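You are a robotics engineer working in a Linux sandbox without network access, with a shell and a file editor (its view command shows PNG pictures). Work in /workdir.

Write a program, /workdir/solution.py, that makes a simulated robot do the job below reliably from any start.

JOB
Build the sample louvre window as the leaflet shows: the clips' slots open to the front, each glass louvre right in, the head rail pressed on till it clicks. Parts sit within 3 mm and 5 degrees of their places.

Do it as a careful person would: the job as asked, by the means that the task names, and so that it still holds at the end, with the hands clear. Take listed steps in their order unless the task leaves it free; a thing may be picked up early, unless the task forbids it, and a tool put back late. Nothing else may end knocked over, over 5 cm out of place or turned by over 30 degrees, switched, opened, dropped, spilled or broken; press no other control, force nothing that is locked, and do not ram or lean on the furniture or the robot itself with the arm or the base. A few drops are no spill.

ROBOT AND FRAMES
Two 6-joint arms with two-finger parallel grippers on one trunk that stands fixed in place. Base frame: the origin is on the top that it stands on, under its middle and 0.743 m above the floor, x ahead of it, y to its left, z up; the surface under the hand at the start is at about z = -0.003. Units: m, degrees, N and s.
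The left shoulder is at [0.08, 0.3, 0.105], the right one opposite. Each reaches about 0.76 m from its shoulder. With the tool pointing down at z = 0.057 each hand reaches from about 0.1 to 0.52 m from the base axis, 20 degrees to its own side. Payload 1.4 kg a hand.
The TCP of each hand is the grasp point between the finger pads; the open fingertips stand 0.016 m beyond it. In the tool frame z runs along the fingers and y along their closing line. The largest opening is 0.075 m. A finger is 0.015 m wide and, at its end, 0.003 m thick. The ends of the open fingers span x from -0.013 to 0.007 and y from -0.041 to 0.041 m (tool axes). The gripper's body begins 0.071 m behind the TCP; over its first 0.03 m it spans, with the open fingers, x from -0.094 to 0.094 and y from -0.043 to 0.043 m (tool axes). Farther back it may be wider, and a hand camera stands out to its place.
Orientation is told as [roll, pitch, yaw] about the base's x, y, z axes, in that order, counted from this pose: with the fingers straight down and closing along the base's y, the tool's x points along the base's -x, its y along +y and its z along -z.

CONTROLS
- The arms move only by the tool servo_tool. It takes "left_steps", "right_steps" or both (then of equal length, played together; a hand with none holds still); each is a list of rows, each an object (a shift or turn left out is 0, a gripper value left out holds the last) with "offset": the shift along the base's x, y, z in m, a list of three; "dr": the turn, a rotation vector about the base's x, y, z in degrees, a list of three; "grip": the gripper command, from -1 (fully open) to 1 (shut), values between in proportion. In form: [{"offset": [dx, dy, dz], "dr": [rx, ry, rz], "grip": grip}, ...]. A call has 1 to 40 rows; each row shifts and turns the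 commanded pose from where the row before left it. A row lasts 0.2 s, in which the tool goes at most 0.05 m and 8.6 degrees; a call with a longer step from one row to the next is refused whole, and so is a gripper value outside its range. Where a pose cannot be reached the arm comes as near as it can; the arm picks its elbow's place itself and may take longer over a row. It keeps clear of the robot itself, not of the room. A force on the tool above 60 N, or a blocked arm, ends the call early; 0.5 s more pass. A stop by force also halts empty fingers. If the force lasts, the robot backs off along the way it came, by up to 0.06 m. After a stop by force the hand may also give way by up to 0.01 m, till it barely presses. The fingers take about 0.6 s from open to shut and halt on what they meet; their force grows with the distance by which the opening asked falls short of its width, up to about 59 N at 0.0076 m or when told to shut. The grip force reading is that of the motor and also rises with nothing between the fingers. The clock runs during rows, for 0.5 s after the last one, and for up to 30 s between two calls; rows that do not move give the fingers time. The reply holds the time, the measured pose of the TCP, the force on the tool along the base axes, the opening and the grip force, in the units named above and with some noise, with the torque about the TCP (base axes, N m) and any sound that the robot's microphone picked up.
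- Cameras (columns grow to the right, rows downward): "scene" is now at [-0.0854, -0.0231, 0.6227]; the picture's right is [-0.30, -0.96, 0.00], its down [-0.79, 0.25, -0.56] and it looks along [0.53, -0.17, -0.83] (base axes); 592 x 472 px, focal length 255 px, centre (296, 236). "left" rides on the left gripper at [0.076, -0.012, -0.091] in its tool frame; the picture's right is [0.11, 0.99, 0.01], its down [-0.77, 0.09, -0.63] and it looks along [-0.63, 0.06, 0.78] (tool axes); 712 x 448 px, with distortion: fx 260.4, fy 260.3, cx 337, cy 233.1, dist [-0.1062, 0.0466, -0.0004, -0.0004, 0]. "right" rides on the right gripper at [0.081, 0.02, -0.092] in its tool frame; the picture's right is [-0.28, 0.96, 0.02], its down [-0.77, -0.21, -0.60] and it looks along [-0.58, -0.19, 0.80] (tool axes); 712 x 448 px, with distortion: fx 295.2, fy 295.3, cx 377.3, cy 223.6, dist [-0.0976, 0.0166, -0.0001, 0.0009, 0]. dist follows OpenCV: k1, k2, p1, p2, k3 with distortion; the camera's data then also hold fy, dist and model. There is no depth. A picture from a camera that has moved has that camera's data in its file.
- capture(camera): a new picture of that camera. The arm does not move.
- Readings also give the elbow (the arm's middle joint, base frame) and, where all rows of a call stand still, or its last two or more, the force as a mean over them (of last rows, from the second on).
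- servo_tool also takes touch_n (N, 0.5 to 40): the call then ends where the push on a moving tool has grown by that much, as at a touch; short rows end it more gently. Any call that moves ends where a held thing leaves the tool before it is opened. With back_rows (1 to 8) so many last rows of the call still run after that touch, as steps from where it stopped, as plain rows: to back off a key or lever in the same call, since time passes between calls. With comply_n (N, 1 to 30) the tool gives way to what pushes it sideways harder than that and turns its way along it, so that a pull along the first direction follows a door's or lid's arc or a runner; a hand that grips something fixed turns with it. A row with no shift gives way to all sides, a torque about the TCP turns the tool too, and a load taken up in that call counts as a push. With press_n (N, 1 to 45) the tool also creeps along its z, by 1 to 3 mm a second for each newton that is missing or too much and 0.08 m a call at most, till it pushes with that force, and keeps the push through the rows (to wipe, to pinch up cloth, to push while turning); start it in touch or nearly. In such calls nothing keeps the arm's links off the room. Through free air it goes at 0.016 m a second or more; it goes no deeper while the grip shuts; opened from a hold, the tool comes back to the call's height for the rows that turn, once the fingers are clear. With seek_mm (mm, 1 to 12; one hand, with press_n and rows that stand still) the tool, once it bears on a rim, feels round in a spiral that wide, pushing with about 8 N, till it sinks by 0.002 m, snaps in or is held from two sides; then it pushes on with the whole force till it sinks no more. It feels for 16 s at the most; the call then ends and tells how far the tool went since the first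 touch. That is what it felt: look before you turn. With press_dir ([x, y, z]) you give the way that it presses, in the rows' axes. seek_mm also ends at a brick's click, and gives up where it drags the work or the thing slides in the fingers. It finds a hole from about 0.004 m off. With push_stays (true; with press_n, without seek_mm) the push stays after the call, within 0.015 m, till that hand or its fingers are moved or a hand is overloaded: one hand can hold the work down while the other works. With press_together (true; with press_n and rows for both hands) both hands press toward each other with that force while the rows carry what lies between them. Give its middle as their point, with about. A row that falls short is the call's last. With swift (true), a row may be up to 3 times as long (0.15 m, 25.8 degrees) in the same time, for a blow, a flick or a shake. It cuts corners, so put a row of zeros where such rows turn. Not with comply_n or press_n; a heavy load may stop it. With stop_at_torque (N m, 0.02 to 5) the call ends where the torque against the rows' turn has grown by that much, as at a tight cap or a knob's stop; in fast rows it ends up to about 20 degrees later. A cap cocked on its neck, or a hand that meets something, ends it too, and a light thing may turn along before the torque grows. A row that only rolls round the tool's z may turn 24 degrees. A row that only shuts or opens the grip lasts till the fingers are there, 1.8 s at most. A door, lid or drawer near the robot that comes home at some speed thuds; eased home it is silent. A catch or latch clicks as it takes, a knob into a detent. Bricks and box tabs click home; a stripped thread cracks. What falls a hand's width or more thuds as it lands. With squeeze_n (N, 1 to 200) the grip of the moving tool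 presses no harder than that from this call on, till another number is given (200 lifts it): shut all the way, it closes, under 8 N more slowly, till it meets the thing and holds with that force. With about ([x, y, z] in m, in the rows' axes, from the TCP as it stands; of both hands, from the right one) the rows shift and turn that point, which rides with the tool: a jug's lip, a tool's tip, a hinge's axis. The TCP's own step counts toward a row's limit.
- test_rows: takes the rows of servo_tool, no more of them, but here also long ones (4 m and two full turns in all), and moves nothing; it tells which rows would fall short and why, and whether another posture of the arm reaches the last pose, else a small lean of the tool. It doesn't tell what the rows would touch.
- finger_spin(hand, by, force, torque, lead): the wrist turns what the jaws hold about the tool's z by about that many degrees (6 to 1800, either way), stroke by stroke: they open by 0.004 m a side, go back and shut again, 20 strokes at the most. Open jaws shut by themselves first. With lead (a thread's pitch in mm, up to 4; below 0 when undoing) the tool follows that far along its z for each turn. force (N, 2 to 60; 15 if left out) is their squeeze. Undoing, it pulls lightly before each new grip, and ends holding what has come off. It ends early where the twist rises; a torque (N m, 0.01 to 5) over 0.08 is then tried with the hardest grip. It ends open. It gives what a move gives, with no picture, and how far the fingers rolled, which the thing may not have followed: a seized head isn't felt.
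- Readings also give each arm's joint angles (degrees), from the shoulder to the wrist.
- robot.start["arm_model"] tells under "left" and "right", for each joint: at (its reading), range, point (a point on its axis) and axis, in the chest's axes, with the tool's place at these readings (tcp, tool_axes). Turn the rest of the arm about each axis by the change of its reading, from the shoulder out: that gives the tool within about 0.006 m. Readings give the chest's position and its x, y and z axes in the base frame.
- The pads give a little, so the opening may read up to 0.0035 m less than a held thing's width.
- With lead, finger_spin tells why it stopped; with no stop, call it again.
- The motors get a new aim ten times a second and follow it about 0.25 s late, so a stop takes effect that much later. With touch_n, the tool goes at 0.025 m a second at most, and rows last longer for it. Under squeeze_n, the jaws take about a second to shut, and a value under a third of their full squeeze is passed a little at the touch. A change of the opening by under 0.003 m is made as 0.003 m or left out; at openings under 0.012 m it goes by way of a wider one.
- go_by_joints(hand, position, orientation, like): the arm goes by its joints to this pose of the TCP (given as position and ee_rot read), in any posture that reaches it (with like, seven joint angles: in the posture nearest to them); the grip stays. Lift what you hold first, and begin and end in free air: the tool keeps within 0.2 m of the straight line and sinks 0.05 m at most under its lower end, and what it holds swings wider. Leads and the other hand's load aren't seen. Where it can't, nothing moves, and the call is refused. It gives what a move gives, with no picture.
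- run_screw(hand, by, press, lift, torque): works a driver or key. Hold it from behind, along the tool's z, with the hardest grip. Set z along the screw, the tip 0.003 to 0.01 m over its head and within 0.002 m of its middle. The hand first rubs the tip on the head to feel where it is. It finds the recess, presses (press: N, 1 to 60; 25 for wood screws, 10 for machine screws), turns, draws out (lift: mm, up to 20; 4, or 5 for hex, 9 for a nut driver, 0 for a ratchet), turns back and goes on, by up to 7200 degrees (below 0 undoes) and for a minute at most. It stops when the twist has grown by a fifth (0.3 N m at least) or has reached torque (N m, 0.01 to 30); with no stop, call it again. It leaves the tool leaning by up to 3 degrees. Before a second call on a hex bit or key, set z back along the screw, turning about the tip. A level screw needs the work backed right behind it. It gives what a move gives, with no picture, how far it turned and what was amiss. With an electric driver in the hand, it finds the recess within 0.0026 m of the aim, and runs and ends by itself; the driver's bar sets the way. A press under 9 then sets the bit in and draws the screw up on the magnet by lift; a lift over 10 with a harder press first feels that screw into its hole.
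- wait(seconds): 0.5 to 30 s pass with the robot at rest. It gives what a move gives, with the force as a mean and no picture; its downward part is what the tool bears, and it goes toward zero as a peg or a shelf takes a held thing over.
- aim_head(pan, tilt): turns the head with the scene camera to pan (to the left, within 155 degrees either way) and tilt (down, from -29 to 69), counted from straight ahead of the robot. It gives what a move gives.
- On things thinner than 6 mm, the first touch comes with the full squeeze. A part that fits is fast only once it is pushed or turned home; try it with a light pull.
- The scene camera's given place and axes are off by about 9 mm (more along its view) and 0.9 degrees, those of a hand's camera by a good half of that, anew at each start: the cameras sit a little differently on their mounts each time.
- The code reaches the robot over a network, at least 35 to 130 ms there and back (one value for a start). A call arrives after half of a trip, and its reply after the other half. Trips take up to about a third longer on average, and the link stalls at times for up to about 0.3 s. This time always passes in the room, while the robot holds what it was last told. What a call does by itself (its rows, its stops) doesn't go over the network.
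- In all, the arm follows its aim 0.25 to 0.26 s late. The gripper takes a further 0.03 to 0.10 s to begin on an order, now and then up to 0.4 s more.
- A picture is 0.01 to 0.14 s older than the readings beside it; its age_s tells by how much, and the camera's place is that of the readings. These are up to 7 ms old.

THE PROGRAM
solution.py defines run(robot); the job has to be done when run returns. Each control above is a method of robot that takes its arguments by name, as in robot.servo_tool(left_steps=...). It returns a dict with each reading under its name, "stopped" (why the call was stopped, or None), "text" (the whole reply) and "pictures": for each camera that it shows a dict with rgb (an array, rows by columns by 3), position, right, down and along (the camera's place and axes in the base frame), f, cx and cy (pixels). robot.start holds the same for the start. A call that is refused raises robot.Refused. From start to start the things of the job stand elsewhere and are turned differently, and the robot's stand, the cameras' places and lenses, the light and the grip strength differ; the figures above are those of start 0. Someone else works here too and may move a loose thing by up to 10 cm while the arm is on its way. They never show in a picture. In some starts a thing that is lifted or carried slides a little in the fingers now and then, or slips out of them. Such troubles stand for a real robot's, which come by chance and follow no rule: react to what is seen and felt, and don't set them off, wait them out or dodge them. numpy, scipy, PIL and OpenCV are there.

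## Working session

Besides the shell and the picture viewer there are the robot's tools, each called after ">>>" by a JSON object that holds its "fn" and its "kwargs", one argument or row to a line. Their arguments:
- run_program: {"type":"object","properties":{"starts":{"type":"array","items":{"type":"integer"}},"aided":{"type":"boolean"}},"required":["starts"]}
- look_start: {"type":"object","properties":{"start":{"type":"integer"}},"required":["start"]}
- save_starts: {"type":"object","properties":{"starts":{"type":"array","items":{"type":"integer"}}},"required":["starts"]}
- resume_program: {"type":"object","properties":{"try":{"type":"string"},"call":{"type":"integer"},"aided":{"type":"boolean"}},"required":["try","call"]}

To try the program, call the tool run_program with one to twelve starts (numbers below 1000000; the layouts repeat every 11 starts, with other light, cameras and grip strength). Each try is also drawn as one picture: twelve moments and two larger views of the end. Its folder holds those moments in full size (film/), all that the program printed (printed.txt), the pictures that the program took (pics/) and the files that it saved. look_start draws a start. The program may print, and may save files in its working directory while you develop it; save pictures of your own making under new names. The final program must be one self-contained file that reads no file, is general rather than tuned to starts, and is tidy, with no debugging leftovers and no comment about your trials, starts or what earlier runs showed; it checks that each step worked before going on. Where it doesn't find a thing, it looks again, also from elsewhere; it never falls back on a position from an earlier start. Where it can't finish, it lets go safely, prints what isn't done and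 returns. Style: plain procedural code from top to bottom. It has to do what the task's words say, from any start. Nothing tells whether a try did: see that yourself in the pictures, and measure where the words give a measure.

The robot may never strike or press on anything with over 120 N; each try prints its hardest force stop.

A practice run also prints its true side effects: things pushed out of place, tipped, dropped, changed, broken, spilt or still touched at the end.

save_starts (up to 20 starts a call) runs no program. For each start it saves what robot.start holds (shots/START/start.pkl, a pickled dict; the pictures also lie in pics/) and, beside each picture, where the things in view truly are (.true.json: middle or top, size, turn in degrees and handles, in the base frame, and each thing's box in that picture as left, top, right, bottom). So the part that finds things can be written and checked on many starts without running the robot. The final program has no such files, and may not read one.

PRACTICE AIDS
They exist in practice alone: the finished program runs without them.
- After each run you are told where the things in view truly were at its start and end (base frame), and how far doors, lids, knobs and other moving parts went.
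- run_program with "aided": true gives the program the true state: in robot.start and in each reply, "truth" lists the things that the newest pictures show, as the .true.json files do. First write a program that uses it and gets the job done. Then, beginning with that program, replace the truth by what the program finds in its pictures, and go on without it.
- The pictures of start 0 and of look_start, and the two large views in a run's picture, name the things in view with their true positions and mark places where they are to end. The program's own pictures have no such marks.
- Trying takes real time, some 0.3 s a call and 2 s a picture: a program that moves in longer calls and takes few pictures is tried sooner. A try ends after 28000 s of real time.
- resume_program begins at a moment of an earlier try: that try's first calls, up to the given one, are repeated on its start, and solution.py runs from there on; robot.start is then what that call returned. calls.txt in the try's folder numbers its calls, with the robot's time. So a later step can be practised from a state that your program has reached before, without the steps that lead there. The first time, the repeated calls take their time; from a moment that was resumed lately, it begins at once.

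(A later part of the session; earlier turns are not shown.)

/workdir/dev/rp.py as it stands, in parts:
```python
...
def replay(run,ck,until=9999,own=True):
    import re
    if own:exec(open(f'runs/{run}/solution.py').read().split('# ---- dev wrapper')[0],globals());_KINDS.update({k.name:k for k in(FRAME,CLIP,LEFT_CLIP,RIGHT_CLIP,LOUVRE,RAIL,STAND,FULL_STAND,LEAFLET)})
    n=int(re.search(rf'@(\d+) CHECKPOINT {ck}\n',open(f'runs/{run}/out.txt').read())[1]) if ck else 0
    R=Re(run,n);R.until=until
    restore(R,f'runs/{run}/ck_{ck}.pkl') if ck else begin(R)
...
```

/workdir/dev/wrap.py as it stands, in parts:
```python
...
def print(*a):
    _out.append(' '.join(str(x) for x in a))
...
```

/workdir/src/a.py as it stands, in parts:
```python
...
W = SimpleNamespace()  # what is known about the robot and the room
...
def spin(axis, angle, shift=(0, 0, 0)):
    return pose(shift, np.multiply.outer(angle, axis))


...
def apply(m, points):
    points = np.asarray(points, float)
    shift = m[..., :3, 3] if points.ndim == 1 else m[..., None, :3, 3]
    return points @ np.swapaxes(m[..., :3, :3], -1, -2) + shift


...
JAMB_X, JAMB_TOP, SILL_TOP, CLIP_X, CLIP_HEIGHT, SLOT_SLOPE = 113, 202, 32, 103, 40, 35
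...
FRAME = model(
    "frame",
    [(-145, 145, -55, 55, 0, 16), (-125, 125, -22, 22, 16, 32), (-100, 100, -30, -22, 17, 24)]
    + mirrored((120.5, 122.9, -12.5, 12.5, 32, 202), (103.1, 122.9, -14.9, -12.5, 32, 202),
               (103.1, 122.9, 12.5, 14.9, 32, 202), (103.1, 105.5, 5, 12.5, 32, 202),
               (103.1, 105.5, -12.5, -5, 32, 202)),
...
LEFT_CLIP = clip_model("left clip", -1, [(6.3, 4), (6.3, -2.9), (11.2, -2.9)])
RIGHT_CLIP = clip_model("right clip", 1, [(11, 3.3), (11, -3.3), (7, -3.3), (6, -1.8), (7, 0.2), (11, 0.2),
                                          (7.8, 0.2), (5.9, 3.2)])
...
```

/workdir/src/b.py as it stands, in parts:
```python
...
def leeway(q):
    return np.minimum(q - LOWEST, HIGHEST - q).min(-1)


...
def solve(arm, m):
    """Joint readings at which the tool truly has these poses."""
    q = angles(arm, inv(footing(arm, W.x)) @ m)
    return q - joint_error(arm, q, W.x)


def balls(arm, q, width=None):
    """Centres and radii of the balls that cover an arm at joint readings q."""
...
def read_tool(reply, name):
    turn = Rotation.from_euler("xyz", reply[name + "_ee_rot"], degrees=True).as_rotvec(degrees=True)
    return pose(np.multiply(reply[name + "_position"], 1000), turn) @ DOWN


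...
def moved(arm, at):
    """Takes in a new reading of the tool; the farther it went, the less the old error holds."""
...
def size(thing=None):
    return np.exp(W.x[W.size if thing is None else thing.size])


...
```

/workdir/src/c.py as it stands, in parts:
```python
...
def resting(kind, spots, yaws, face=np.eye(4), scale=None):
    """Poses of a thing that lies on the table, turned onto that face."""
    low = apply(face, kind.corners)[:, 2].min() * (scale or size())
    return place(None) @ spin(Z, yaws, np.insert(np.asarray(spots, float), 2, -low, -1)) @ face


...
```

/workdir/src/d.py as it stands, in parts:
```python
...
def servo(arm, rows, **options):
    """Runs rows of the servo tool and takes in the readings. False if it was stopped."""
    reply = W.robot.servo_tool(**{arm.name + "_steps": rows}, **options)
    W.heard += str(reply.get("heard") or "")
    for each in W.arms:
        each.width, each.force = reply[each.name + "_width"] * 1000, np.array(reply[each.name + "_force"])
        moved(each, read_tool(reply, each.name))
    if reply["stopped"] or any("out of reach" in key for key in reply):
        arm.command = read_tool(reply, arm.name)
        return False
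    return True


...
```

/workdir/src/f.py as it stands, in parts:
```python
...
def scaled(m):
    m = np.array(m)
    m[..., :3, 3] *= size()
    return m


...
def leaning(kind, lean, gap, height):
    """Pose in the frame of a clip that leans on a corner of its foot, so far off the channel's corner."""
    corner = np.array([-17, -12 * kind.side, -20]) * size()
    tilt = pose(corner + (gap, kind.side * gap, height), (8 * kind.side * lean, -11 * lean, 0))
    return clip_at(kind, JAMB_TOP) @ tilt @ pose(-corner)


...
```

```bash
cd /workdir && cat src/b.py
```

```text
# ------------------------------------------------------------------ arms

LOWEST = np.array([-148, -88, 26, -88, 2, -118.0])
HIGHEST = np.array([148, 118, 175, 88, 178, 118.0])
WANDER = np.array([0.1, 0.1, 0.1, 0.15, 0.18, 0.22])
DOWN = spin(Y, 180)

# Balls (x, y, z, radius) that cover each link; a finger's are (x, z, radius).
LINK_BALLS = [np.array(balls, float) for balls in (
    [(0, 0, -60, 45), (20, 0, 0, 48)],
    [(0, 0, z, 38) for z in (45, 90, 135, 180)] + [(0, 0, 220, 45), (0, -20, 264, 44), (0, 20, 264, 44)],
    [(10, 0, 55, 50), (55, 0, 60, 42), (245, 0, 60, 42)] + [(x, 0, 60, 32) for x in (100, 135, 170, 205)],
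    [(35, 0, -5, 32), (70, 0, -30, 32), (72, 0, -74, 38)],
    [(-44, 0, z, 30) for z in (-95, -125, -155, -180)] + [(x, 0, -120, 9) for x in (0, 20, 40, 60)]
    + [(x, y, -73, 14) for x in (-85, -58, -30, -2) for y in (-38, -13, 13, 38)])]
FINGER_BALLS = np.array([
    (5, 14, 2), (-4, 14, 2), (4, 7, 3.5), (-6, 7, 3.5), (4, 0, 5), (-8, 0, 5), (4, -8, 7), (-17, -8, 7),
    (3, -18, 9), (-14, -18, 9), (-31, -18, 9), (2, -31, 12), (-22, -31, 12), (-47, -31, 12),
    (1, -50, 16), (-24, -50, 16), (-48, -50, 16), (-72, -52, 16)], float)


def chain(arm, q):
    """Poses of the links at joint angles q; the last one is the tool."""
    q = np.asarray(q, float).T
    turret = spin(Z, q[0], arm.shoulder)
    upper = turret @ spin(Y, q[1], (20, 0, 0))
    fore = upper @ spin(Y, q[2] - 90, (0, 0, 264))
    wrist = fore @ spin(Y, q[3] - 90, (245, 0, 60))
    hand = wrist @ spin(X, 90 - q[4], (0, 0, -74)) @ spin(Z, -q[5]) @ spin(Y, 180, (-44, 0, -166.3))
    return turret, upper, fore, wrist, hand


def angles(arm, m):
    """Joint angles for tool poses; out of reach, they come out beyond their limits."""
    wx, wy, wz = (apply(m, (-44, 0, -166.3)) - arm.shoulder).T
    swing = np.degrees(np.arctan2(wy, wx))
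    r = spin(Z, -swing) @ m @ DOWN
    pitch = np.arctan2(r[..., 0, 2], r[..., 2, 2])
    out, up = np.hypot(wx, wy) - 20 + 74 * np.sin(pitch), wz + 74 * np.cos(pitch)
    a, b, d = 264, np.hypot(245, 60), np.hypot(out, up)
    lean = np.arctan2(out, up) - np.arccos(np.clip((a * a + d * d - b * b) / (2 * a * d), -1, 1))
    elbow = np.pi + np.arctan2(60, 245) - np.arccos(np.clip((a * a + b * b - d * d) / (2 * a * b), -1, 1))
    rest = np.degrees([lean, elbow, pitch + np.pi - lean - elbow,
                       np.arccos(np.clip(-r[..., 1, 2], -1, 1)), -np.arctan2(r[..., 1, 0], r[..., 1, 1])])
    return np.array([swing, *rest]).T


def leeway(q):
    return np.minimum(q - LOWEST, HIGHEST - q).min(-1)


def joint_error(arm, q, x):
    """True less read joint angles: offsets, sag under weight, play and a wandering rest."""
    upper, fore, hand = np.radians(np.cumsum(q[..., 1:4], -1) - (0, 90, 180)).T
    wrist = 0.2 * np.cos(hand) - 1.3 * np.sin(hand)
    elbow = wrist + 4.8 * np.cos(fore) + 1.2 * np.sin(fore)
    load = np.array([0 * hand, elbow + 8.3 * np.sin(upper), elbow, wrist, 0 * hand, 0 * hand]).T
    return (x[..., arm.offset] + (0.07 + x[..., arm.sag]) * load
            - (0.07 + x[..., arm.play]) * arm.flank + x[..., arm.wander])


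def footing(arm, x):
    return plus(pose(arm.shoulder), x[..., arm.base]) @ pose(-arm.shoulder)


def links(arm, q, x):
    """True poses of the links at joint readings q."""
    base = footing(arm, x)
    return [base @ m for m in chain(arm, q + joint_error(arm, q, x))]


def tool(arm, x=None):
    return links(arm, arm.q, W.x if x is None else x)[-1]


def solve(arm, m):
    """Joint readings at which the tool truly has these poses."""
    q = angles(arm, inv(footing(arm, W.x)) @ m)
    return q - joint_error(arm, q, W.x)


def balls(arm, q, width=None):
    """Centres and radii of the balls that cover an arm at joint readings q."""
    x, z, r = FINGER_BALLS.T
    y = (arm.width if width is None else width) / 2 + r
    hand = np.vstack([LINK_BALLS[-1], np.r_[apply(arm.mount, (0, 0, -14)), 19],
                      np.c_[x, y, z, r], np.c_[x, -y, z, r]])
    local = LINK_BALLS[:-1] + [hand]
    return (np.concatenate([apply(m, b[:, :3]) for m, b in zip(links(arm, q, W.x), local)], -2),
            np.concatenate([b[:, 3] for b in local]))


# ------------------------------------------------------------------ the estimate


def unknowns(sigmas):
    index = len(W.x) + np.arange(len(sigmas))
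    W.x = np.r_[W.x, np.zeros(len(sigmas))]
    W.cov = block_diag(W.cov, np.diag(np.square(sigmas)))
    return index


def read_tool(reply, name):
    turn = Rotation.from_euler("xyz", reply[name + "_ee_rot"], degrees=True).as_rotvec(degrees=True)
    return pose(np.multiply(reply[name + "_position"], 1000), turn) @ DOWN


def read_camera(picture):
    axes = np.array([picture["right"], picture["down"], picture["along"]]).T
    return pose(np.multiply(picture["position"], 1000), turn_of(axes))


def new_arm(name, side):
    start = W.robot.start
    at = read_tool(start, name)
    arm = SimpleNamespace(
        name=name, shoulder=np.array([60, 300 * side, 105.0]), command=at, flank=np.zeros(6), trim=np.zeros(6),
        width=start[name + "_width"] * 1000, mount=inv(at) @ read_camera(start["pictures"][name]),
        offset=unknowns([0.8, 0.8, 1, 1.5, 2, 3]), sag=unknowns([0.05] * 6),
        play=unknowns([0.07] * 6), wander=unknowns(WANDER), bracket=unknowns([4] * 3 + [0.4] * 3),
        base=unknowns([4, 4, 2, 0.6, 0.6, 0.1]))
    arm.q = angles(arm, at)
    return arm


def begin(robot):
    W.robot, W.random, W.unseen = robot, np.random.default_rng(0), 290
    W.x, W.cov, W.things, W.heard = np.zeros(0), np.zeros((0, 0)), [], ""
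    W.table, W.size = unknowns([6, 0.06])
    W.head = unknowns([7, 7, 12, 0.7, 0.7, 0.7])
    W.left, W.right = W.arms = new_arm("left", 1), new_arm("right", -1)


def moved(arm, at):
    """Takes in a new reading of the tool; the farther it went, the less the old error holds."""
    q = angles(arm, at)
    keep = np.exp(-abs(q - arm.q).sum() / 25 - abs(q - arm.q) / 5)
    arm.flank = np.clip(arm.flank + (q - arm.q) / 0.17, -1, 1)
    arm.q, i = q, arm.wander
    W.x[i] *= keep
    W.cov[i] *= keep[:, None]
    W.cov[:, i] *= keep
    W.cov[i, i] += WANDER ** 2 * (1 - keep ** 2)


def other_arm(arm):
    return W.left if arm is W.right else W.right


def is_arm(holder):
    return holder is W.left or holder is W.right


def place(thing, x=None):
    """Pose of a thing, of a tool or (for None) of the table top."""
    x = W.x if x is None else x
    if thing is None:
        return pose(np.multiply.outer(x[..., W.table] - 4, Z))
    if is_arm(thing):
        return tool(thing, x)
    return place(thing.on, x) @ plus(thing.pose, x[..., thing.index])


def size(thing=None):
    return np.exp(W.x[W.size if thing is None else thing.size])


def loose(shift, turn):
    """Uncertainty of a thing that rests on something level."""
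    return np.array([shift, shift, 0.1, 0.05, 0.05, turn])


def doubt(thing, sigmas):
    W.cov[thing.index, thing.index] += np.square(sigmas)


def put(thing, on, at, sigmas):
    """Notes that a thing now has this pose and rides on a tool, a thing or the table."""
    thing.on, thing.pose = on, inv(place(on)) @ at
    W.x[thing.index] = W.cov[thing.index] = W.cov[:, thing.index] = 0
    doubt(thing, sigmas)


def new_thing(kind, on, at, sigmas):
    thing = SimpleNamespace(number=len(W.x), kind=kind, index=unknowns(np.zeros(6)), size=W.size)
    put(thing, on, at, sigmas)
    W.things.append(thing)
    return thing


def held(arm):
    return next((t for t in W.things if t.on is arm), None)


def among(thing, things):
    return any(thing is t for t in things)


def whole(thing):
    """A thing and all that rides on it."""
    return [t for t in W.things if thing and (t is thing or t.on is thing)]
```

```bash
cd /workdir && cat dev/ed.py && cat dev/rp.py && cat dev/wrap.py && cat dev/t5.py && cat dev/mk.sh && cat dev/x.sh
```

```text
def sub(f,*prs):
    f='/workdir/'+(f if '/' in f else f'src/{f}.py');s=open(f).read()
    for a,b in zip(prs[::2],prs[1::2]):
        assert a in s,a
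        s=s.replace(a,b)
    open(f,'w').write(s)
def fn(f,*codes):
    "replace top-level functions by name (or append)"
    import re
    f=f'/workdir/src/{f}.py';s=open(f).read()
    for c in codes:
        c=c.strip('\n')+'\n';ns=[n for n in re.findall(r'^def (\w+)',c,re.M) if re.search(rf'^def {n}\(',s,re.M)]
        pat=lambda n:rf'^def {n}\(.*\n(?:(?:[ ].*)?\n)*?(?=\n*(?:^\S|\Z))'
        for n in ns[1:]:s=re.sub('\n\n'+pat(n),'',s,count=1,flags=re.M)
        s=re.sub(pat(ns[0]),lambda m:c,s,count=1,flags=re.M) if ns else s+'\n\n'+c
    open(f,'w').write(s)
# replay(run, ck): continue a run offline from a checkpoint, with that run's own code (own=True) or the present one
exec(open('/workdir/dev/env.py').read())
sys.path.insert(0,'/workdir/dev');import lg
class Re:
    fake=1;Refused=KeyError
    def __init__(s,run,n):s.all=lg.load(run);s.P=lg.pics(run);s.log=s.all[:n+1];s.start=s.all[0][2]
    def __getattr__(s,name):
        def f(**k):
            i=len(s.log)
            if i>=len(s.all) or i>s.until:raise End
            n,kk,r=s.all[i];assert n==name and kk.get('camera')==k.get('camera') and ('left_steps' in k)==('left_steps' in kk),(i,n,name);s.log.append(s.all[i])
            return {'pictures':{k['camera']:dict(r['pictures'][k['camera']],rgb=cv2.imread(s.P[i])[:,:,::-1].copy())}} if n=='capture' else r
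        return f
def replay(run,ck,until=9999,own=True):
    import re
    if own:exec(open(f'runs/{run}/solution.py').read().split('# ---- dev wrapper')[0],globals());_KINDS.update({k.name:k for k in(FRAME,CLIP,LEFT_CLIP,RIGHT_CLIP,LOUVRE,RAIL,STAND,FULL_STAND,LEAFLET)})
    n=int(re.search(rf'@(\d+) CHECKPOINT {ck}\n',open(f'runs/{run}/out.txt').read())[1]) if ck else 0
    R=Re(run,n);R.until=until
    restore(R,f'runs/{run}/ck_{ck}.pkl') if ck else begin(R)
def goto(i):
    "follow the log's readings up to call i and take that picture"
    R=W.robot
    while len(R.log)<i:
        n,k,r=R.all[len(R.log)];R.log.append(0)
        if n!='capture':
            for a in W.arms:moved(a,read_tool(r,a.name));a.width=r[a.name+'_width']*1e3
    return take(getattr(W,R.all[i][1]['camera'],None))
def resumed(run,ck,until=9999,own=True):
    "replay a resumed run; ck = path of the checkpoint it began from"
    if own:exec(open(f'runs/{run}/solution.py').read().split('# ---- dev wrapper')[0],globals());_KINDS.update({k.name:k for k in(FRAME,CLIP,LEFT_CLIP,RIGHT_CLIP,LOUVRE,RAIL,STAND,FULL_STAND,LEAFLET)})
    R=Re(run,0);R.until=until;restore(R,'runs/'+ck)
def show(calls,z=1):
    "draw the fit in observe() at these calls"
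    ims={}
    def trace(shot,t,f,su):
        i=len(W.robot.log)-1
        if i in calls:
            im=ims.setdefault(i,draw(shot,z,[]))
            for u in outline(shot,f.pose,t.kind,in_view(shot,t,f.pose))[0]:cv2.circle(im,tuple(np.round((u+.5)*z-.5).astype(int).tolist()),1,(0,255,255),-1)
    globals()['trace']=trace;return ims


# ---- dev wrapper
import sys as _sys, pickle as _pk, time as _tm, traceback as _tb
np.set_printoptions(precision=2,suppress=True,linewidth=170)
class _Log:
    def __init__(s,r):
        s.r=r;s.start=r.start;s.Refused=r.Refused;s.log=[('start',{},s.slim(r.start))]
    def slim(s,r):
        r=dict(r)
        if r.get('pictures'):r['pictures']={k:{a:b for a,b in v.items() if a!='rgb'} for k,v in r['pictures'].items()}
        return r
    def __getattr__(s,n):
        def f(**k):
            r=getattr(s.r,n)(**k);s.log.append((n,k,s.slim(r)))
            x=[str(r[a])[:150] if a in('stopped','heard') else a for a in r if r[a] is not None and (a in('stopped','heard') or len(a)>24 and 'allow a turn' not in a)]
            if x:print('  !!',len(s.log)-1,x)
            return r
        return f
_run=run
_out=[]
def print(*a):
    _out.append(' '.join(str(x) for x in a))
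def run(robot):
    if 'fake' in type(robot).__dict__:return _run(robot)
    L=_Log(robot);t=_tm.process_time();t1=_tm.time()
    try:_run(L)
    except Exception:print(_tb.format_exc())
    finally:
        print('cpu',round(_tm.process_time()-t),'real',round(_tm.time()-t1),'calls',len(L.log))
        open('out.txt','w').write('\n'.join(_out)+'\n');_pk.dump(L.log,open('log.pkl','wb'))
def trace(shot,t,f,su):
    print('   #%d %s %s%d m%.2f n%d s%.0f'%(len(W.robot.log)-1,shot.arm.name[0] if shot.arm else 's',t.kind.name[:7],t.number,f.match,f.count,su))
def note(*a):print('  @%d'%(len(W.robot.log)-1),*a)
_KINDS={k.name:k for k in(FRAME,CLIP,LEFT_CLIP,RIGHT_CLIP,LOUVRE,RAIL,STAND,FULL_STAND,LEAFLET)}
class _P(_pk.Pickler):
    def persistent_id(s,o):return 'robot' if o is W.robot else o.name if isinstance(o,SimpleNamespace) and hasattr(o,'boxes') else None
def checkpoint(name):
    note('CHECKPOINT',name)
    with open(f'ck_{name}.pkl','wb') as f:_P(f).dump(vars(W))
def restore(robot,f):
    u=type('U',(_pk.Unpickler,),{'persistent_load':lambda s,n:robot if n=='robot' else _KINDS[n]})(open(f,'rb'));vars(W).update(u.load())
    for a in W.arms:vars(a).setdefault('trim',np.zeros(6))
def resync():
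    for a in W.arms:
        a.command=read_tool(W.robot.start,a.name);moved(a,a.command)


def run(robot):
    restore(robot,'/workdir/runs/028_start48/ck_G3.pkl')
    persist(fit_rail)
    checkpoint('rail')
    press_rail_home()
    rest(W.right)
cat src/*.py "$@" dev/wrap.py > solution.py
# x.sh run a b : notes between calls a and b, on one line
awk -v a=$2 -v b=$3 '{if($1~/^[#@]/)n=substr($1,2)+0; if(n>=a&&n<=b)print}' runs/$1/out.txt | sed 's/  */ /g' | cut -c1-110 | tr '\n' ';'; echo
```

```bash
cd /workdir && cat src/a.py
```

```text
"""Builds the sample louvre window: four times two clips and a louvre, then the head rail.

Lengths are in mm, angles in degrees and poses are 4 x 4 matrices. One Kalman filter holds
the errors of the arms and cameras and the poses of all things. It is fed by fitting the
edges of box models to the pictures.
"""
import itertools
from types import SimpleNamespace

import cv2
import numpy as np
from scipy.linalg import block_diag
from scipy.sparse.csgraph import dijkstra
from scipy.spatial.distance import cdist
from scipy.spatial.transform import Rotation

# ------------------------------------------------------------------ geometry

X, Y, Z = np.eye(3)
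inv, norm = np.linalg.inv, np.linalg.norm
W = SimpleNamespace()  # what is known about the robot and the room


def pose(shift=(0, 0, 0), turn=(0, 0, 0)):
    shift, turn = np.broadcast_arrays(shift, turn)
    m = np.zeros(shift.shape[:-1] + (4, 4))
    m[..., :3, :3] = Rotation.from_rotvec(np.radians(turn)).as_matrix()
    m[..., :3, 3] = shift
    m[..., 3, 3] = 1
    return m


def spin(axis, angle, shift=(0, 0, 0)):
    return pose(shift, np.multiply.outer(angle, axis))


def turn_of(m):
    return Rotation.from_matrix(m[..., :3, :3].copy()).as_rotvec(degrees=True)


def apply(m, points):
    points = np.asarray(points, float)
    shift = m[..., :3, 3] if points.ndim == 1 else m[..., None, :3, 3]
    return points @ np.swapaxes(m[..., :3, :3], -1, -2) + shift


def plus(m, step):
    """Shifts a pose and turns it about its own origin."""
    out = pose(turn=step[..., 3:]) @ m
    out[..., :3, 3] = m[..., :3, 3] + step[..., :3]
    return out


def minus(a, b):
    return np.concatenate([(a - b)[..., :3, 3], turn_of(a @ inv(b))], -1)


def yaw_of(m):
    return np.degrees(np.arctan2(m[..., 1, 0], m[..., 0, 0]))


def wrap(angle):
    return (angle + 180) % 360 - 180


def grid(*axes):
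    return np.stack(np.meshgrid(*axes, indexing="ij"), -1).reshape(-1, len(axes)).astype(float)


def box_distance(boxes, points):
    """Signed distance to the nearest of the boxes (x0, x1, y0, y1, z0, z1)."""
    d = np.maximum(boxes[:, ::2] - points[:, None], points[:, None] - boxes[:, 1::2])
    return (norm(np.maximum(d, 0), axis=2) + np.minimum(d.max(2), 0)).min(1)


def behind_boxes(boxes, points, eye):
    ray = (eye - points + 1e-7)[:, None]
    a = (boxes[:, ::2] + 0.15 - points[:, None]) / ray
    b = (boxes[:, 1::2] - 0.15 - points[:, None]) / ray
    enter, leave = np.minimum(a, b).max(2), np.maximum(a, b).min(2)
    return (np.maximum(enter, 0) < np.minimum(leave, 1)).any(1)


def behind_balls(centres, radii, points, eye):
    outside = norm(centres - eye, axis=1) > radii + 15
    centres, radii, ray = centres[outside] - eye, radii[outside], points - eye
    dots, lengths = ray @ centres.T, (ray * ray).sum(1)[:, None]
    along = np.clip(dots / lengths, 0, 1)
    return (along * (along * lengths - 2 * dots) + (centres ** 2).sum(1) < radii ** 2).any(1)


# ------------------------------------------------------------------ the parts at nominal size


def mirrored(*boxes):
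    return list(boxes) + [(-b[1], -b[0]) + b[2:] for b in boxes]


def model(name, boxes, step, lines=(), weight=0, **more):
    """A union of boxes, with points and directions along its edges and further lines."""
    boxes, points, directions = np.array(boxes, float), [], []
    edges = [(np.array(a, float), np.array(b, float), False)
             for line in lines for a, b in zip(line, line[1:])]
    for box in boxes:
        corners = itertools.combinations(grid(*box.reshape(3, 2)), 2)
        edges += [(a, b, True) for a, b in corners if (a != b).sum() == 1]
    for a, b, of_box in edges:
        count, direction = max(1, int(norm(b - a) / step)), (b - a) / norm(b - a)
        p = a + np.outer((np.arange(count) + 0.5) / count, b - a)
        if of_box:
            around = grid((-0.2, 0.2), (-0.2, 0.2)) @ [np.roll(direction, 1), np.roll(direction, 2)]
            p = p[sum(box_distance(boxes, p + d) < 0 for d in around) % 2 == 1]
        points += list(p)
        directions += [direction] * len(p)
    low, high = boxes[:, ::2].min(0), boxes[:, 1::2].max(0)
    hull = np.array(more.pop("hull", [np.c_[low, high].ravel()]), float)
    return SimpleNamespace(name=name, weight=weight, boxes=boxes, hull=hull, points=np.array(points),
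                           directions=np.array(directions), corners=grid(*np.c_[low, high]),
                           middle=(low + high) / 2, radius=norm(high - low) / 2, **more)


def grips_round(point, turn, backs):
    """Tool poses that close along the turned y axis through a point, from all sides."""
    return np.array([pose(point, turn) @ spin(Y, angle) @ spin(Z, flip, (0, 0, -back))
                     for back in backs for flip in (0, 180) for angle in range(0, 360, 10)])


def clip_model(name, side, letter):
    """x runs from the foot to the slotted face; the slot opens toward side * y."""
    boxes = [(-17, -3, -12, 12, -20, 20), (-3, 0.4, -4.5, 4.5, -20, 20), (0.4, 17, -22, 22, -20, 20)]
    slot = [[(17, side * y, z) for y, z in
             ((22, 16.8), (18, 12.2), (-15.8, -11.6), (-12, -17.1), (19.3, 4.8), (22, 4.8))]]
    grips = [grips_round(point, turn, [back]) for back in (8, 17, 24)
             for point, turn in (((8, 0, 0), 0 * Z), ((0, 0, 0), 90 * Z), ((5, 0, 0), 90 * X))]
    return model(name, boxes, 1.5, slot if side else (), side=side, letter=letter, colour="grey",
                 core=grid((-10, 8), (-8, 8), (-10, 15)), spacing=(3, 10, 360),
                 halo=apply(spin(Z, np.arange(0, 360, 30)), (50, 0, 10)), grips=np.concatenate(grips),
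                 faces=pose(turn=[0 * X, 90 * X, -90 * X, 90 * Y, -90 * Y, 180 * X]))


JAMB_X, JAMB_TOP, SILL_TOP, CLIP_X, CLIP_HEIGHT, SLOT_SLOPE = 113, 202, 32, 103, 40, 35

# The frame's front, marked by the nose of the sill, is its -y.
FRAME = model(
    "frame",
    [(-145, 145, -55, 55, 0, 16), (-125, 125, -22, 22, 16, 32), (-100, 100, -30, -22, 17, 24)]
    + mirrored((120.5, 122.9, -12.5, 12.5, 32, 202), (103.1, 122.9, -14.9, -12.5, 32, 202),
               (103.1, 122.9, 12.5, 14.9, 32, 202), (103.1, 105.5, 5, 12.5, 32, 202),
               (103.1, 105.5, -12.5, -5, 32, 202)),
    3, hull=[(-145, 145, -55, 55, 0, 16), (-125, 125, -30, 22, 16, 32)]
    + mirrored((103, 123, -15, 15, 32, 202)), colour="red", spacing=(6, 4, 180), faces=spin(X, [0]),
    halo=grid((-150, 150), (-45, 45), (50, 120, 190)),
    core=np.r_[grid((0, -35, 35, -70, 70), (-12, 12), 30), grid((-113, 113), 0, (70, 110, 150, 190))])
CLIP = clip_model("clip", 0, None)
LEFT_CLIP = clip_model("left clip", -1, [(6.3, 4), (6.3, -2.9), (11.2, -2.9)])
RIGHT_CLIP = clip_model("right clip", 1, [(11, 3.3), (11, -3.3), (7, -3.3), (6, -1.8), (7, 0.2), (11, 0.2),
                                          (7.8, 0.2), (5.9, 3.2)])
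LOUVRE = model("louvre", [(-97.7, 97.7, -3, 3, -35, 35)], 2, weight=2.3,
               grips=np.array([spin(Y, 180 + tilt, (0, 0, 27)) @ spin(Z, flip)
                               for tilt in (0, 8, -8, 16, -16) for flip in (0, 180)]))
RAIL = model("head rail", [(-125, 125, -18, 18, 0, 15.5)] + mirrored((107, 119, -11.5, 11.5, -10, 0)),
             2, weight=1.4, colour="red", spacing=(5, 4, 180),
             halo=np.r_[grid((-90, 0, 90), (-40, 40), 20), grid((-145, 145), (-9, 0, 9), 20)],
             core=grid((0, -60, 60, -115, 115), (-9, 9), 12), faces=spin(X, [0, 90, -90, 180]),
             grips=np.concatenate([grips_round((x, 0, 8), 0 * Z, (6, 14)) for x in (0, -45, 45, -90, 90)]))
STAND_SLOTS = (-57, -19, 19, 57)
STAND = model("stand", [(-65, 65, -74, 74, 0, 26)], 3)
# The leaflet is a board that leans back, printed with a title and four by three panels.
LEAFLET = model("leaflet", [(-210, 210, 0, 2, 0, 305)], 6, hull=[(-212, 212, -2, 60, 0, 307), (-212, 212, 0, 165, 0, 130)])
LEAFLET_INK = np.array([(-198, 158, -1, 1, 275, 297), (103, 195, -1, 1, 25, 62)]
                       + [(x - 30, x + 30, -1, 1, z, z + 60) for x in (-152, -51, 50) for z in (12, 100, 189)]
                       + [(121, 181, -1, 1, z, z + 60) for z in (100, 189)], float)


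def loaded_stand(slots):
    slots = sorted(slots, key=abs)
    return model("stand with louvres", [*STAND.boxes, *[(-97.7, 97.7, y - 3, y + 3, 8, 78) for y in slots]],
                 3, colour="cyan", spacing=(5, 4, 180 if len(slots) == 4 else 360), faces=spin(X, [0]),
                 core=grid((0, -88, 88), slots, (68, 35)),
                 halo=np.r_[grid((-120, 120), slots, 50), grid((-60, 0, 60), (-95, 95), 50)])


FULL_STAND = loaded_stand(STAND_SLOTS)
```

```bash
cd /workdir && sh dev/x.sh 036_start46 0 200 | cut -c1-5000; tail -12 runs/036_start46/out.txt | cut -c1-200
```

```text
 #6 s frame80 m0.79 n330 s8; #6 s stand w86 m0.93 n278 s2; #6 s head ra92 m0.79 n61 s1; #8 l frame80 m0.60 n885 s3; #8 l stand w86 m0.74 n100 s2; #8 l head ra92 m0.78 n34 s3; @8 nose -0.5; #8 l clip98 m0.66 n161 s3; @8 letter [0.55 0.92]; @8 letter [0.55 0.92]; #8 l clip104 m0.64 n186 s4; @8 letter [0.51 0.86]; @8 letter [0.51 0.86]; #10 l frame80 m0.62 n835 s3; #10 l stand w86 m0.89 n87 s5; #10 l right c98 m0.78 n88 s5; #10 l right c104 m0.67 n124 s1; @10 nose -0.5; #12 l frame80 m0.59 n821 s1; #12 l head ra92 m0.70 n142 s4; #12 l right c98 m0.76 n178 s2; #12 l right c104 m0.65 n213 s7; @12 nose -0.5; #14 l frame80 m0.69 n792 s3; #14 l stand w86 m0.72 n174 s1; #14 l head ra92 m0.69 n236 s7; #14 l right c98 m0.64 n51 s1; @14 nose -0.61; #16 l frame80 m0.57 n823 s1; #16 l stand w86 m0.77 n97 s3; #16 l head ra92 m0.73 n28 s1; #16 l right c98 m0.80 n141 s1; #16 l right c104 m0.59 n157 s2; @16 nose -0.5; #18 l frame80 m0.43 n277 s2; #20 l frame80 m0.60 n225 s6; @20 nose 0; @20 leaflet 0.45 [ 554.03 -475.65 151.4 0.91]; #23 l stand w86 m0.85 n734 s5; @23 nose 0; #25 l stand w86 m0.79 n696 s2; #25 l right c98 m0.67 n112 s2; #25 l right c104 m0.70 n194 s1; @25 nose 0; #28 r frame80 m0.57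 n559 s11; #28 r stand w86 m0.79 n291 s3; #28 r head ra92 m0.81 n25 s4; #28 r right c98 m0.73 n85 s0; #28 r right c104 m0.59 n95 s8; @28 nose 0.02; #30 r frame80 m0.60 n732 s22; #30 r stand w86 m0.84 n36 s2; #30 r right c98 m0.72 n139 s1; #30 r right c104 m0.79 n127 s16; @30 nose -0.12; #33 r frame80 m0.42 n562 s18; #35 r frame80 m0.25 n742 s11; #37 r frame80 m0.60 n734 s10; #37 r stand w86 m0.76 n53 s1; #37 r head ra92 m0.75 n79 s10; #37 r right c98 m0.74 n137 s1; #37 r right c104 m0.65 n173 s10; @37 nose -0.3; #39 r frame80 m0.13 n131 s10; #41 r frame80 m0.53 n65 s8; #41 r stand w86 m0.26 n195 s1; #41 r right c98 m0.33 n29 s2; @41 nose 0; #41 r clip117 m0.76 n151 s21; @41 letter [0.89 0.65]; @41 letter [0.89 0.65]; #43 r frame80 m0.42 n75 s10; #45 r frame80 m0.50 n532 s43; #47 r frame80 m0.58 n286 s8; @47 nose 0; #47 r clip123 m0.72 n159 s8; @47 letter [0.84 0.65]; @47 letter [0.84 0.65]; #47 r clip129 m0.63 n172 s3; @47 letter [0.58 0.9 ]; @47 letter [0.58 0.9 ]; #47 r clip135 m0.75 n133 s3; @47 letter [0.86 0.59]; @47 letter [0.86 0.59]; #49 r left cl123 m0.78 n79 s12; @49 nose 0; #49 r clip141 m0.82 n152 s0; @49 letter [0.6 0.91]; @49 letter [0.6 0.91]; #51 r frame80 m0.42 n174 s2; #53 r frame80 m0.39 n176 s9; #55 r frame80 m0.27 n162 s16; #57 r frame80 m0.16 n94 s3; #59 r frame80 m0.33 n919 s15; #62 r frame80 m0.12 n340 s3; #64 r frame80 m0.27 n767 s6; #66 r right c104 m0.33 n154 s2; #66 r left cl117 m0.34 n81 s12; @66 nose 0; #69 r frame80 m0.43 n93 s4; #71 r frame80 m0.24 n497 s16; @73 nose 0; #73 r clip147 m0.37 n139 s0; #76 r frame80 m0.19 n556 s8; #78 r head ra92 m0.14 n115 s5; #78 r left cl123 m0.60 n184 s47; @78 nose 0; #80 r left cl123 m0.64 n240 s40; #80 r right c141 m0.74 n244 s64; @80 nose 0; @81 CHECKPOINT survey; @81 way [ 345.79 -135. ] -128.93159857731513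 -149.99999999999997 0; @81 drag 25; #84 r frame80 m0.60 n695 s152; @86 picked frame 27.599999999999998 [ 1.36 -1.73 -0.77 -0.32 0.19 -0.22]; #87 r frame80 m0.53 n611 s11; @87 grip [ 0.85 -4.28 0.19 -0.55 0.39 -0.28]; #89 r frame80 m0.59 n596 s33; @89 dragged True [-15.99 7.93 -4.48 -0.59 0.78 0.39]; #91 r frame80 m0.59 n613 s2; @91 dragged True [-9.51 9.66 -5.5 0.12 1.42 1.2 ]; #93 r frame80 m0.57 n624 s0; @93 dragged True [ 1.92 2.03 -3.74 0.17 0.93 0.09]; #97 r frame80 m0.63 n687 s10; @97 dragged [-3.44 -3.19 -0.4 0.01 -0.01 -0.25]; @97 CHECKPOINT frame; @97 shift left clip 117 right [ 107.47 -115.07 20.98] [300. 0.] -140.0; #100 r left cl117 m0.84 n198 s1; @102 picked left clip 40.099999999999994 [ 0.19 -0.02 1.72 -0.03 -0.09 0.22]; #104 r left cl117 m0.84 n229 s16; @104 grip [-2.52 -5.37 -1.15 0.26 0.68 -0.42]; #106 r left cl117 m0.79 n223 s1; #111 r left cl117 m0.68 n219 s4; #114 r left cl117 m0.79 n209 s5; @116 picked left clip 40.099999999999994 [ 1.45 -1.66 0.44 -0.16 0.05 -0.53]; #118 r left cl117 m0.67 n174 s14; @118 grip [-1.2 -4.75 1.69 -0.06 0.21 0. ]; #122 r frame80 m0.62 n222 s7; #122 r left cl117 m0.58 n161 s0; #123 l frame80 m0.64 n705 s58; #123 l left cl117 m0.66 n93 s34; #125 r frame80 m0.75 n237 s35; #125 r left cl117 m0.60 n177 s6; #126 l frame80 m0.65 n719 s23; #126 l left cl117 m0.73 n91 s7; @127 nearest [ 0.13 0.06 -0.14 -0. -0.01 0.01]; #129 r frame80 m0.70 n164 s17; #129 r left cl117 m0.65 n182 s0; #130 l frame80 m0.64 n650 s11; #130 l left cl117 m0.56 n89 s2; @130 proud left clip [ 0.06 -0.15 -10.23 0.01 0.37 -0.14]; #134 l frame80 m0.62 n686 s4; #134 l left cl117 m0.80 n42 s5; @134 seated left clip [ 0.14 -0.46 -0.71 1.36 -0.08 -0.71]; @135 CHECKPOINT L0; #138 r right c98 m0.62 n258 s160; @140 picked right clip 39.9 [ 0.33 -0.45 -0.13 -0.47 0.19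 -0.12]; #142 r right c98 m0.68 n188 s5; @142 grip [ 1.11 -2.93 -1.03 0.43 -0.52 0.94]; #146 r frame80 m0.62 n227 s4; #146 r right c98 m0.63 n194 s1; #147 l frame80 m0.65 n963 s15; #147 l rig
    ~~~~~~~^^^^^^^^^^^^^^^^^^^^^^^
  File "solution.py", line 1698, in persist
    return step(*arguments)
  File "solution.py", line 1547, in fit_clip
    arm, height, clip = W.right, SILL_TOP + level * CLIP_HEIGHT, fetch(spare(kind))
                                                                 ~~~~~^^^^^^^^^^^^^
  File "solution.py", line 1339, in fetch
    finals = final_grips(things[0].kind)
                         ~~~~~~^^^
IndexError: list index out of range

cpu 81 real 957 calls 375
```

```bash
cd /workdir && cat dev/env.py | head -20; cat dev/sims.sh; cat > /tmp/r1.py <<'E'
exec(open('/workdir/dev/rp.py').read())
replay('036_start58','frame',own=False)
for s in (.92,1,1.08):
    W.x[W.size]=np.log(s)
    print('scale',s)
    for r in range(285,391,15):
        W.site=resting(FRAME, apply(spin(Z, 29, W.right.shoulder), X * r)[:2], 29 + 180)
        o=[]
        for kind in (LEFT_CLIP,RIGHT_CLIP):
            turn, x = (180, 13) if kind is LEFT_CLIP else (0, 4)
            g=scaled(spin(Z, turn, (x, 0, 12)) @ spin(Y, np.arange(154, 130, -4)))
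            o.append(np.min([leeway(solve(W.right,W.site@leaning(kind,l,2,h)@g)) for l,h in((0,22),(1,22),(.7,25))],0).round().astype(int))
        g=scaled(spin(Y, [156, 150, 144, 138], Z * 17))
        o.append(leeway(solve(W.right,W.site@spin(Z, 180, Z * (JAMB_TOP * size() + 35))@g)).round().astype(int))
        print(r,*o)
replay('036_start54','R0',own=False)
R=W.robot
for i in range(len(R.log),len(R.all)):
    n,k,r=R.all[i]
    if n=='servo_tool':
        for a in W.arms:moved(a,read_tool(r,a.name));a.width=r[a.name+'_width']*1e3
        (c,ra),(d,rb)=balls(W.left,W.left.q),balls(W.right,W.right.q)
        g=cdist(c,d)-ra[:,None]-rb
        if i<190:print(i,round(g.min()),np.unravel_index(g.argmin(),g.shape)[0],np.unravel_index(g.argmin(),g.shape)[1],any('out of reach' in x for x in r),end='; ')
E
python3 /tmp/r1.py
```

```text
import json,time,sys
exec(open('dev/fake.py').read())
for _f in sorted(glob.glob('src/*.py')):exec(compile(open(_f).read(),_f,'exec'))
np.set_printoptions(precision=2,suppress=True,linewidth=170)
def trace(*a):pass
def truth(s):
    D={}
    for f in glob.glob(f'shots/{s}/pics/*.true.json'):
        for t in json.load(open(f))['things']: D[(t['name'],tuple(t['centre']))]=t
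    return list(D.values())
def loadpic(f):
    c=json.load(open(f[:-4]+'.json'));c['rgb']=cv2.imread(f)[:,:,::-1].copy();return c
def draw(shot,z=1,things=None,gamma=.8):
    im=cv2.resize((np.clip((shot.tone[:,:,::-1]**2-8)/255,0,1)**gamma*255).astype('u1'),None,fx=z,fy=z,interpolation=cv2.INTER_CUBIC)
    for t in W.things if things is None else things:
        m=relative(shot,t,W.x)
        for u in outline(shot,m,t.kind,in_view(shot,t,m))[0]:cv2.circle(im,tuple(np.round((u+.5)*z-.5).astype(int).tolist()),0 if z<3 else 1,(0,255,255),-1)
    return im
def tile(ims,cols):
    H=max(i.shape[0] for i in ims);w=max(i.shape[1] for i in ims);M=np.zeros((-(-len(ims)//cols)*H,cols*w,3),'u1')
echo "$@" | tr ' ' '\n' | OMP_NUM_THREADS=1 xargs -P2 -n2 python dev/sim.py 2>&1
scale 0.92
285 [-7  1  8 14 21 27] [10 13 17 20 24 27] [13 20 27 34]
300 [-13  -2   6  13  20  26] [11 15 19 22 26 30] [14 21 28 35]
315 [-18  -6   4  12  19  26] [13 16 20 24 28 32] [14 21 29 36]
330 [-17 -14   0  10  18  25] [14 18 22 26 30 34] [13 21 29 37]
345 [-16 -13 -12   7  16  24] [14 19 23 27 31 36] [13 21 30 38]
360 [-15 -12 -12   1  13  22] [15 19 24 28 33 37] [12 21 30 38]
375 [-14 -12 -12 -12   9  20] [16 20 25 30 34 39] [11 21 30 39]
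390 [-13 -12 -12 -12 -12  15] [16 21 26 30 35 40] [10 20 30 39]
scale 1
285 [-21  -9   0   8  15  22] [ 5  9 12 16 19 23] [ 9 16 23 31]
300 [-20 -17  -3   6  14  21] [ 7 10 14 18 21 25] [ 9 17 24 32]
315 [-19 -16 -11   4  12  20] [ 8 12 16 19 23 27] [ 9 17 25 33]
330 [-18 -15 -12  -1  10  19] [ 9 13 17 21 25 29] [ 9 17 25 33]
345 [-17 -14 -12 -12   7  17] [10 14 18 22 27 31] [ 8 17 26 34]
360 [-16 -13 -12 -12 -12  14] [10 15 19 24 28 33] [ 7 17 26 34]
375 [-15 -12 -12 -12 -12   4] [11 16 20 25 30 34] [ 6 16 25 35]
390 [-14 -12 -12 -12 -12 -12] [11 16 21 26 31 36] [ 4 15 25 35]
scale 1.08
285 [-22 -19 -17  -1   8  16] [ 1  4  8 11 15 18] [ 5 12 19 27]
300 [-21 -18 -15  -5   6  15] [ 2  6  9 13 17 21] [ 5 12 20 28]
315 [-20 -17 -14 -12   3  13] [ 3  7 11 15 19 23] [ 4 13 21 29]
330 [-19 -16 -13 -12 -12  10] [ 4  8 12 16 20 25] [ 4 13 21 29]
345 [-18 -15 -12 -12 -12   4] [ 5  9 13 18 22 26] [ 3 12 21 30]
360 [-17 -14 -12 -12 -12 -12] [ 6 10 15 19 24 28] [ 1 12 21 30]
375 [-16 -13 -12 -12 -12 -12] [ 6 11 15 20 25 30] [-1 11 21 30]
390 [-15 -12 -12 -12 -12 -12] [ 6 11 16 21 26 31] [-4  9 20 30]
162 350 77 61 False; 163 323 11 61 False; 165 322 11 61 False; 166 322 11 61 False; 167 320 11 61 False; 169 139 43 50 False; 170 31 43 61 False; 174 21 18 27 False; 177 17 18 27 False; 178 17 18 27 False; 179 1 18 27 False; 180 4 18 27 False; 183 4 18 27 True; 186 0 18 79 True; 189 -1 18 79 True; 
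```

```bash
cd /workdir && grep -h -H "Trying again\|search" runs/0[23]*/out.txt | grep -v "head rail \[" | sed 's/runs.//; s/.out.txt//; s/  */ /g' | cut -c1-110 | tail -40; ls runs | wc -l; cat dev/s.py
```

```text
028_start45:Trying again: the head rail is not to be found
028_start45:Trying again: can't get hold of a head rail
028_start45:Trying again: can't get hold of a head rail
028_start47: @237 search right clip [ 552.99 -302.44 17.96]
028_start47: @361 search right clip [ 589.31 -198.12 17.7 ]
028_start48: @428 search right clip [ 585.78 -379.23 21.94]
028_start53: @87 search frame [ 371.18 -133.97 88.97]
028_start53:Trying again: the frame can't be turned toward the hands
028_start53: @133 search left clip [ 215.94 -121.36 14.64]
028_start53:Trying again: can't get hold of a left clip
028_start53:Trying again: can't get hold of a left clip
028_start53:Trying again: can't get hold of a left clip
036_start54: @219 search louvre [ 372.53 -155.83 57.5 ]
036_start58:Trying again: the left clip did not get to the frame
036_start58:Trying again: the left clip did not get to the frame
036_start58: @151 search left clip [119.51 142.89 16.29]
63
# one-paragraph summary of each try of a run
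import sys,glob,re,numpy as np
n=sys.argv[1] if len(sys.argv)>1 else sorted(glob.glob('runs/*'))[-1][5:8]
for d in sorted(glob.glob(f'runs/{n}*')):
    o=[]
    for l in open(d+'/out.txt').read().split('\n'):
        w=l.split()
        if not w or w[0][0]=='#':continue
        if w[0][0]=='@':
            k=w[1]
            if k=='CHECKPOINT':o.append(w[2]+w[0])
            elif k=='nearest':o.append('.')
            elif k in('shift','rake','drag'):o.append(k[0])
            elif k in('search','found'):o.append(k[0].upper()+w[2][0]*(k=='search')+w[0])
            elif k=='pressed':o.append('p'+w[2])
        elif '^^' not in l and '~~' not in l:o.append('<'+' '.join(w)[:110]+'>')
    print(d[5:],' '.join(o)[:1800])
```

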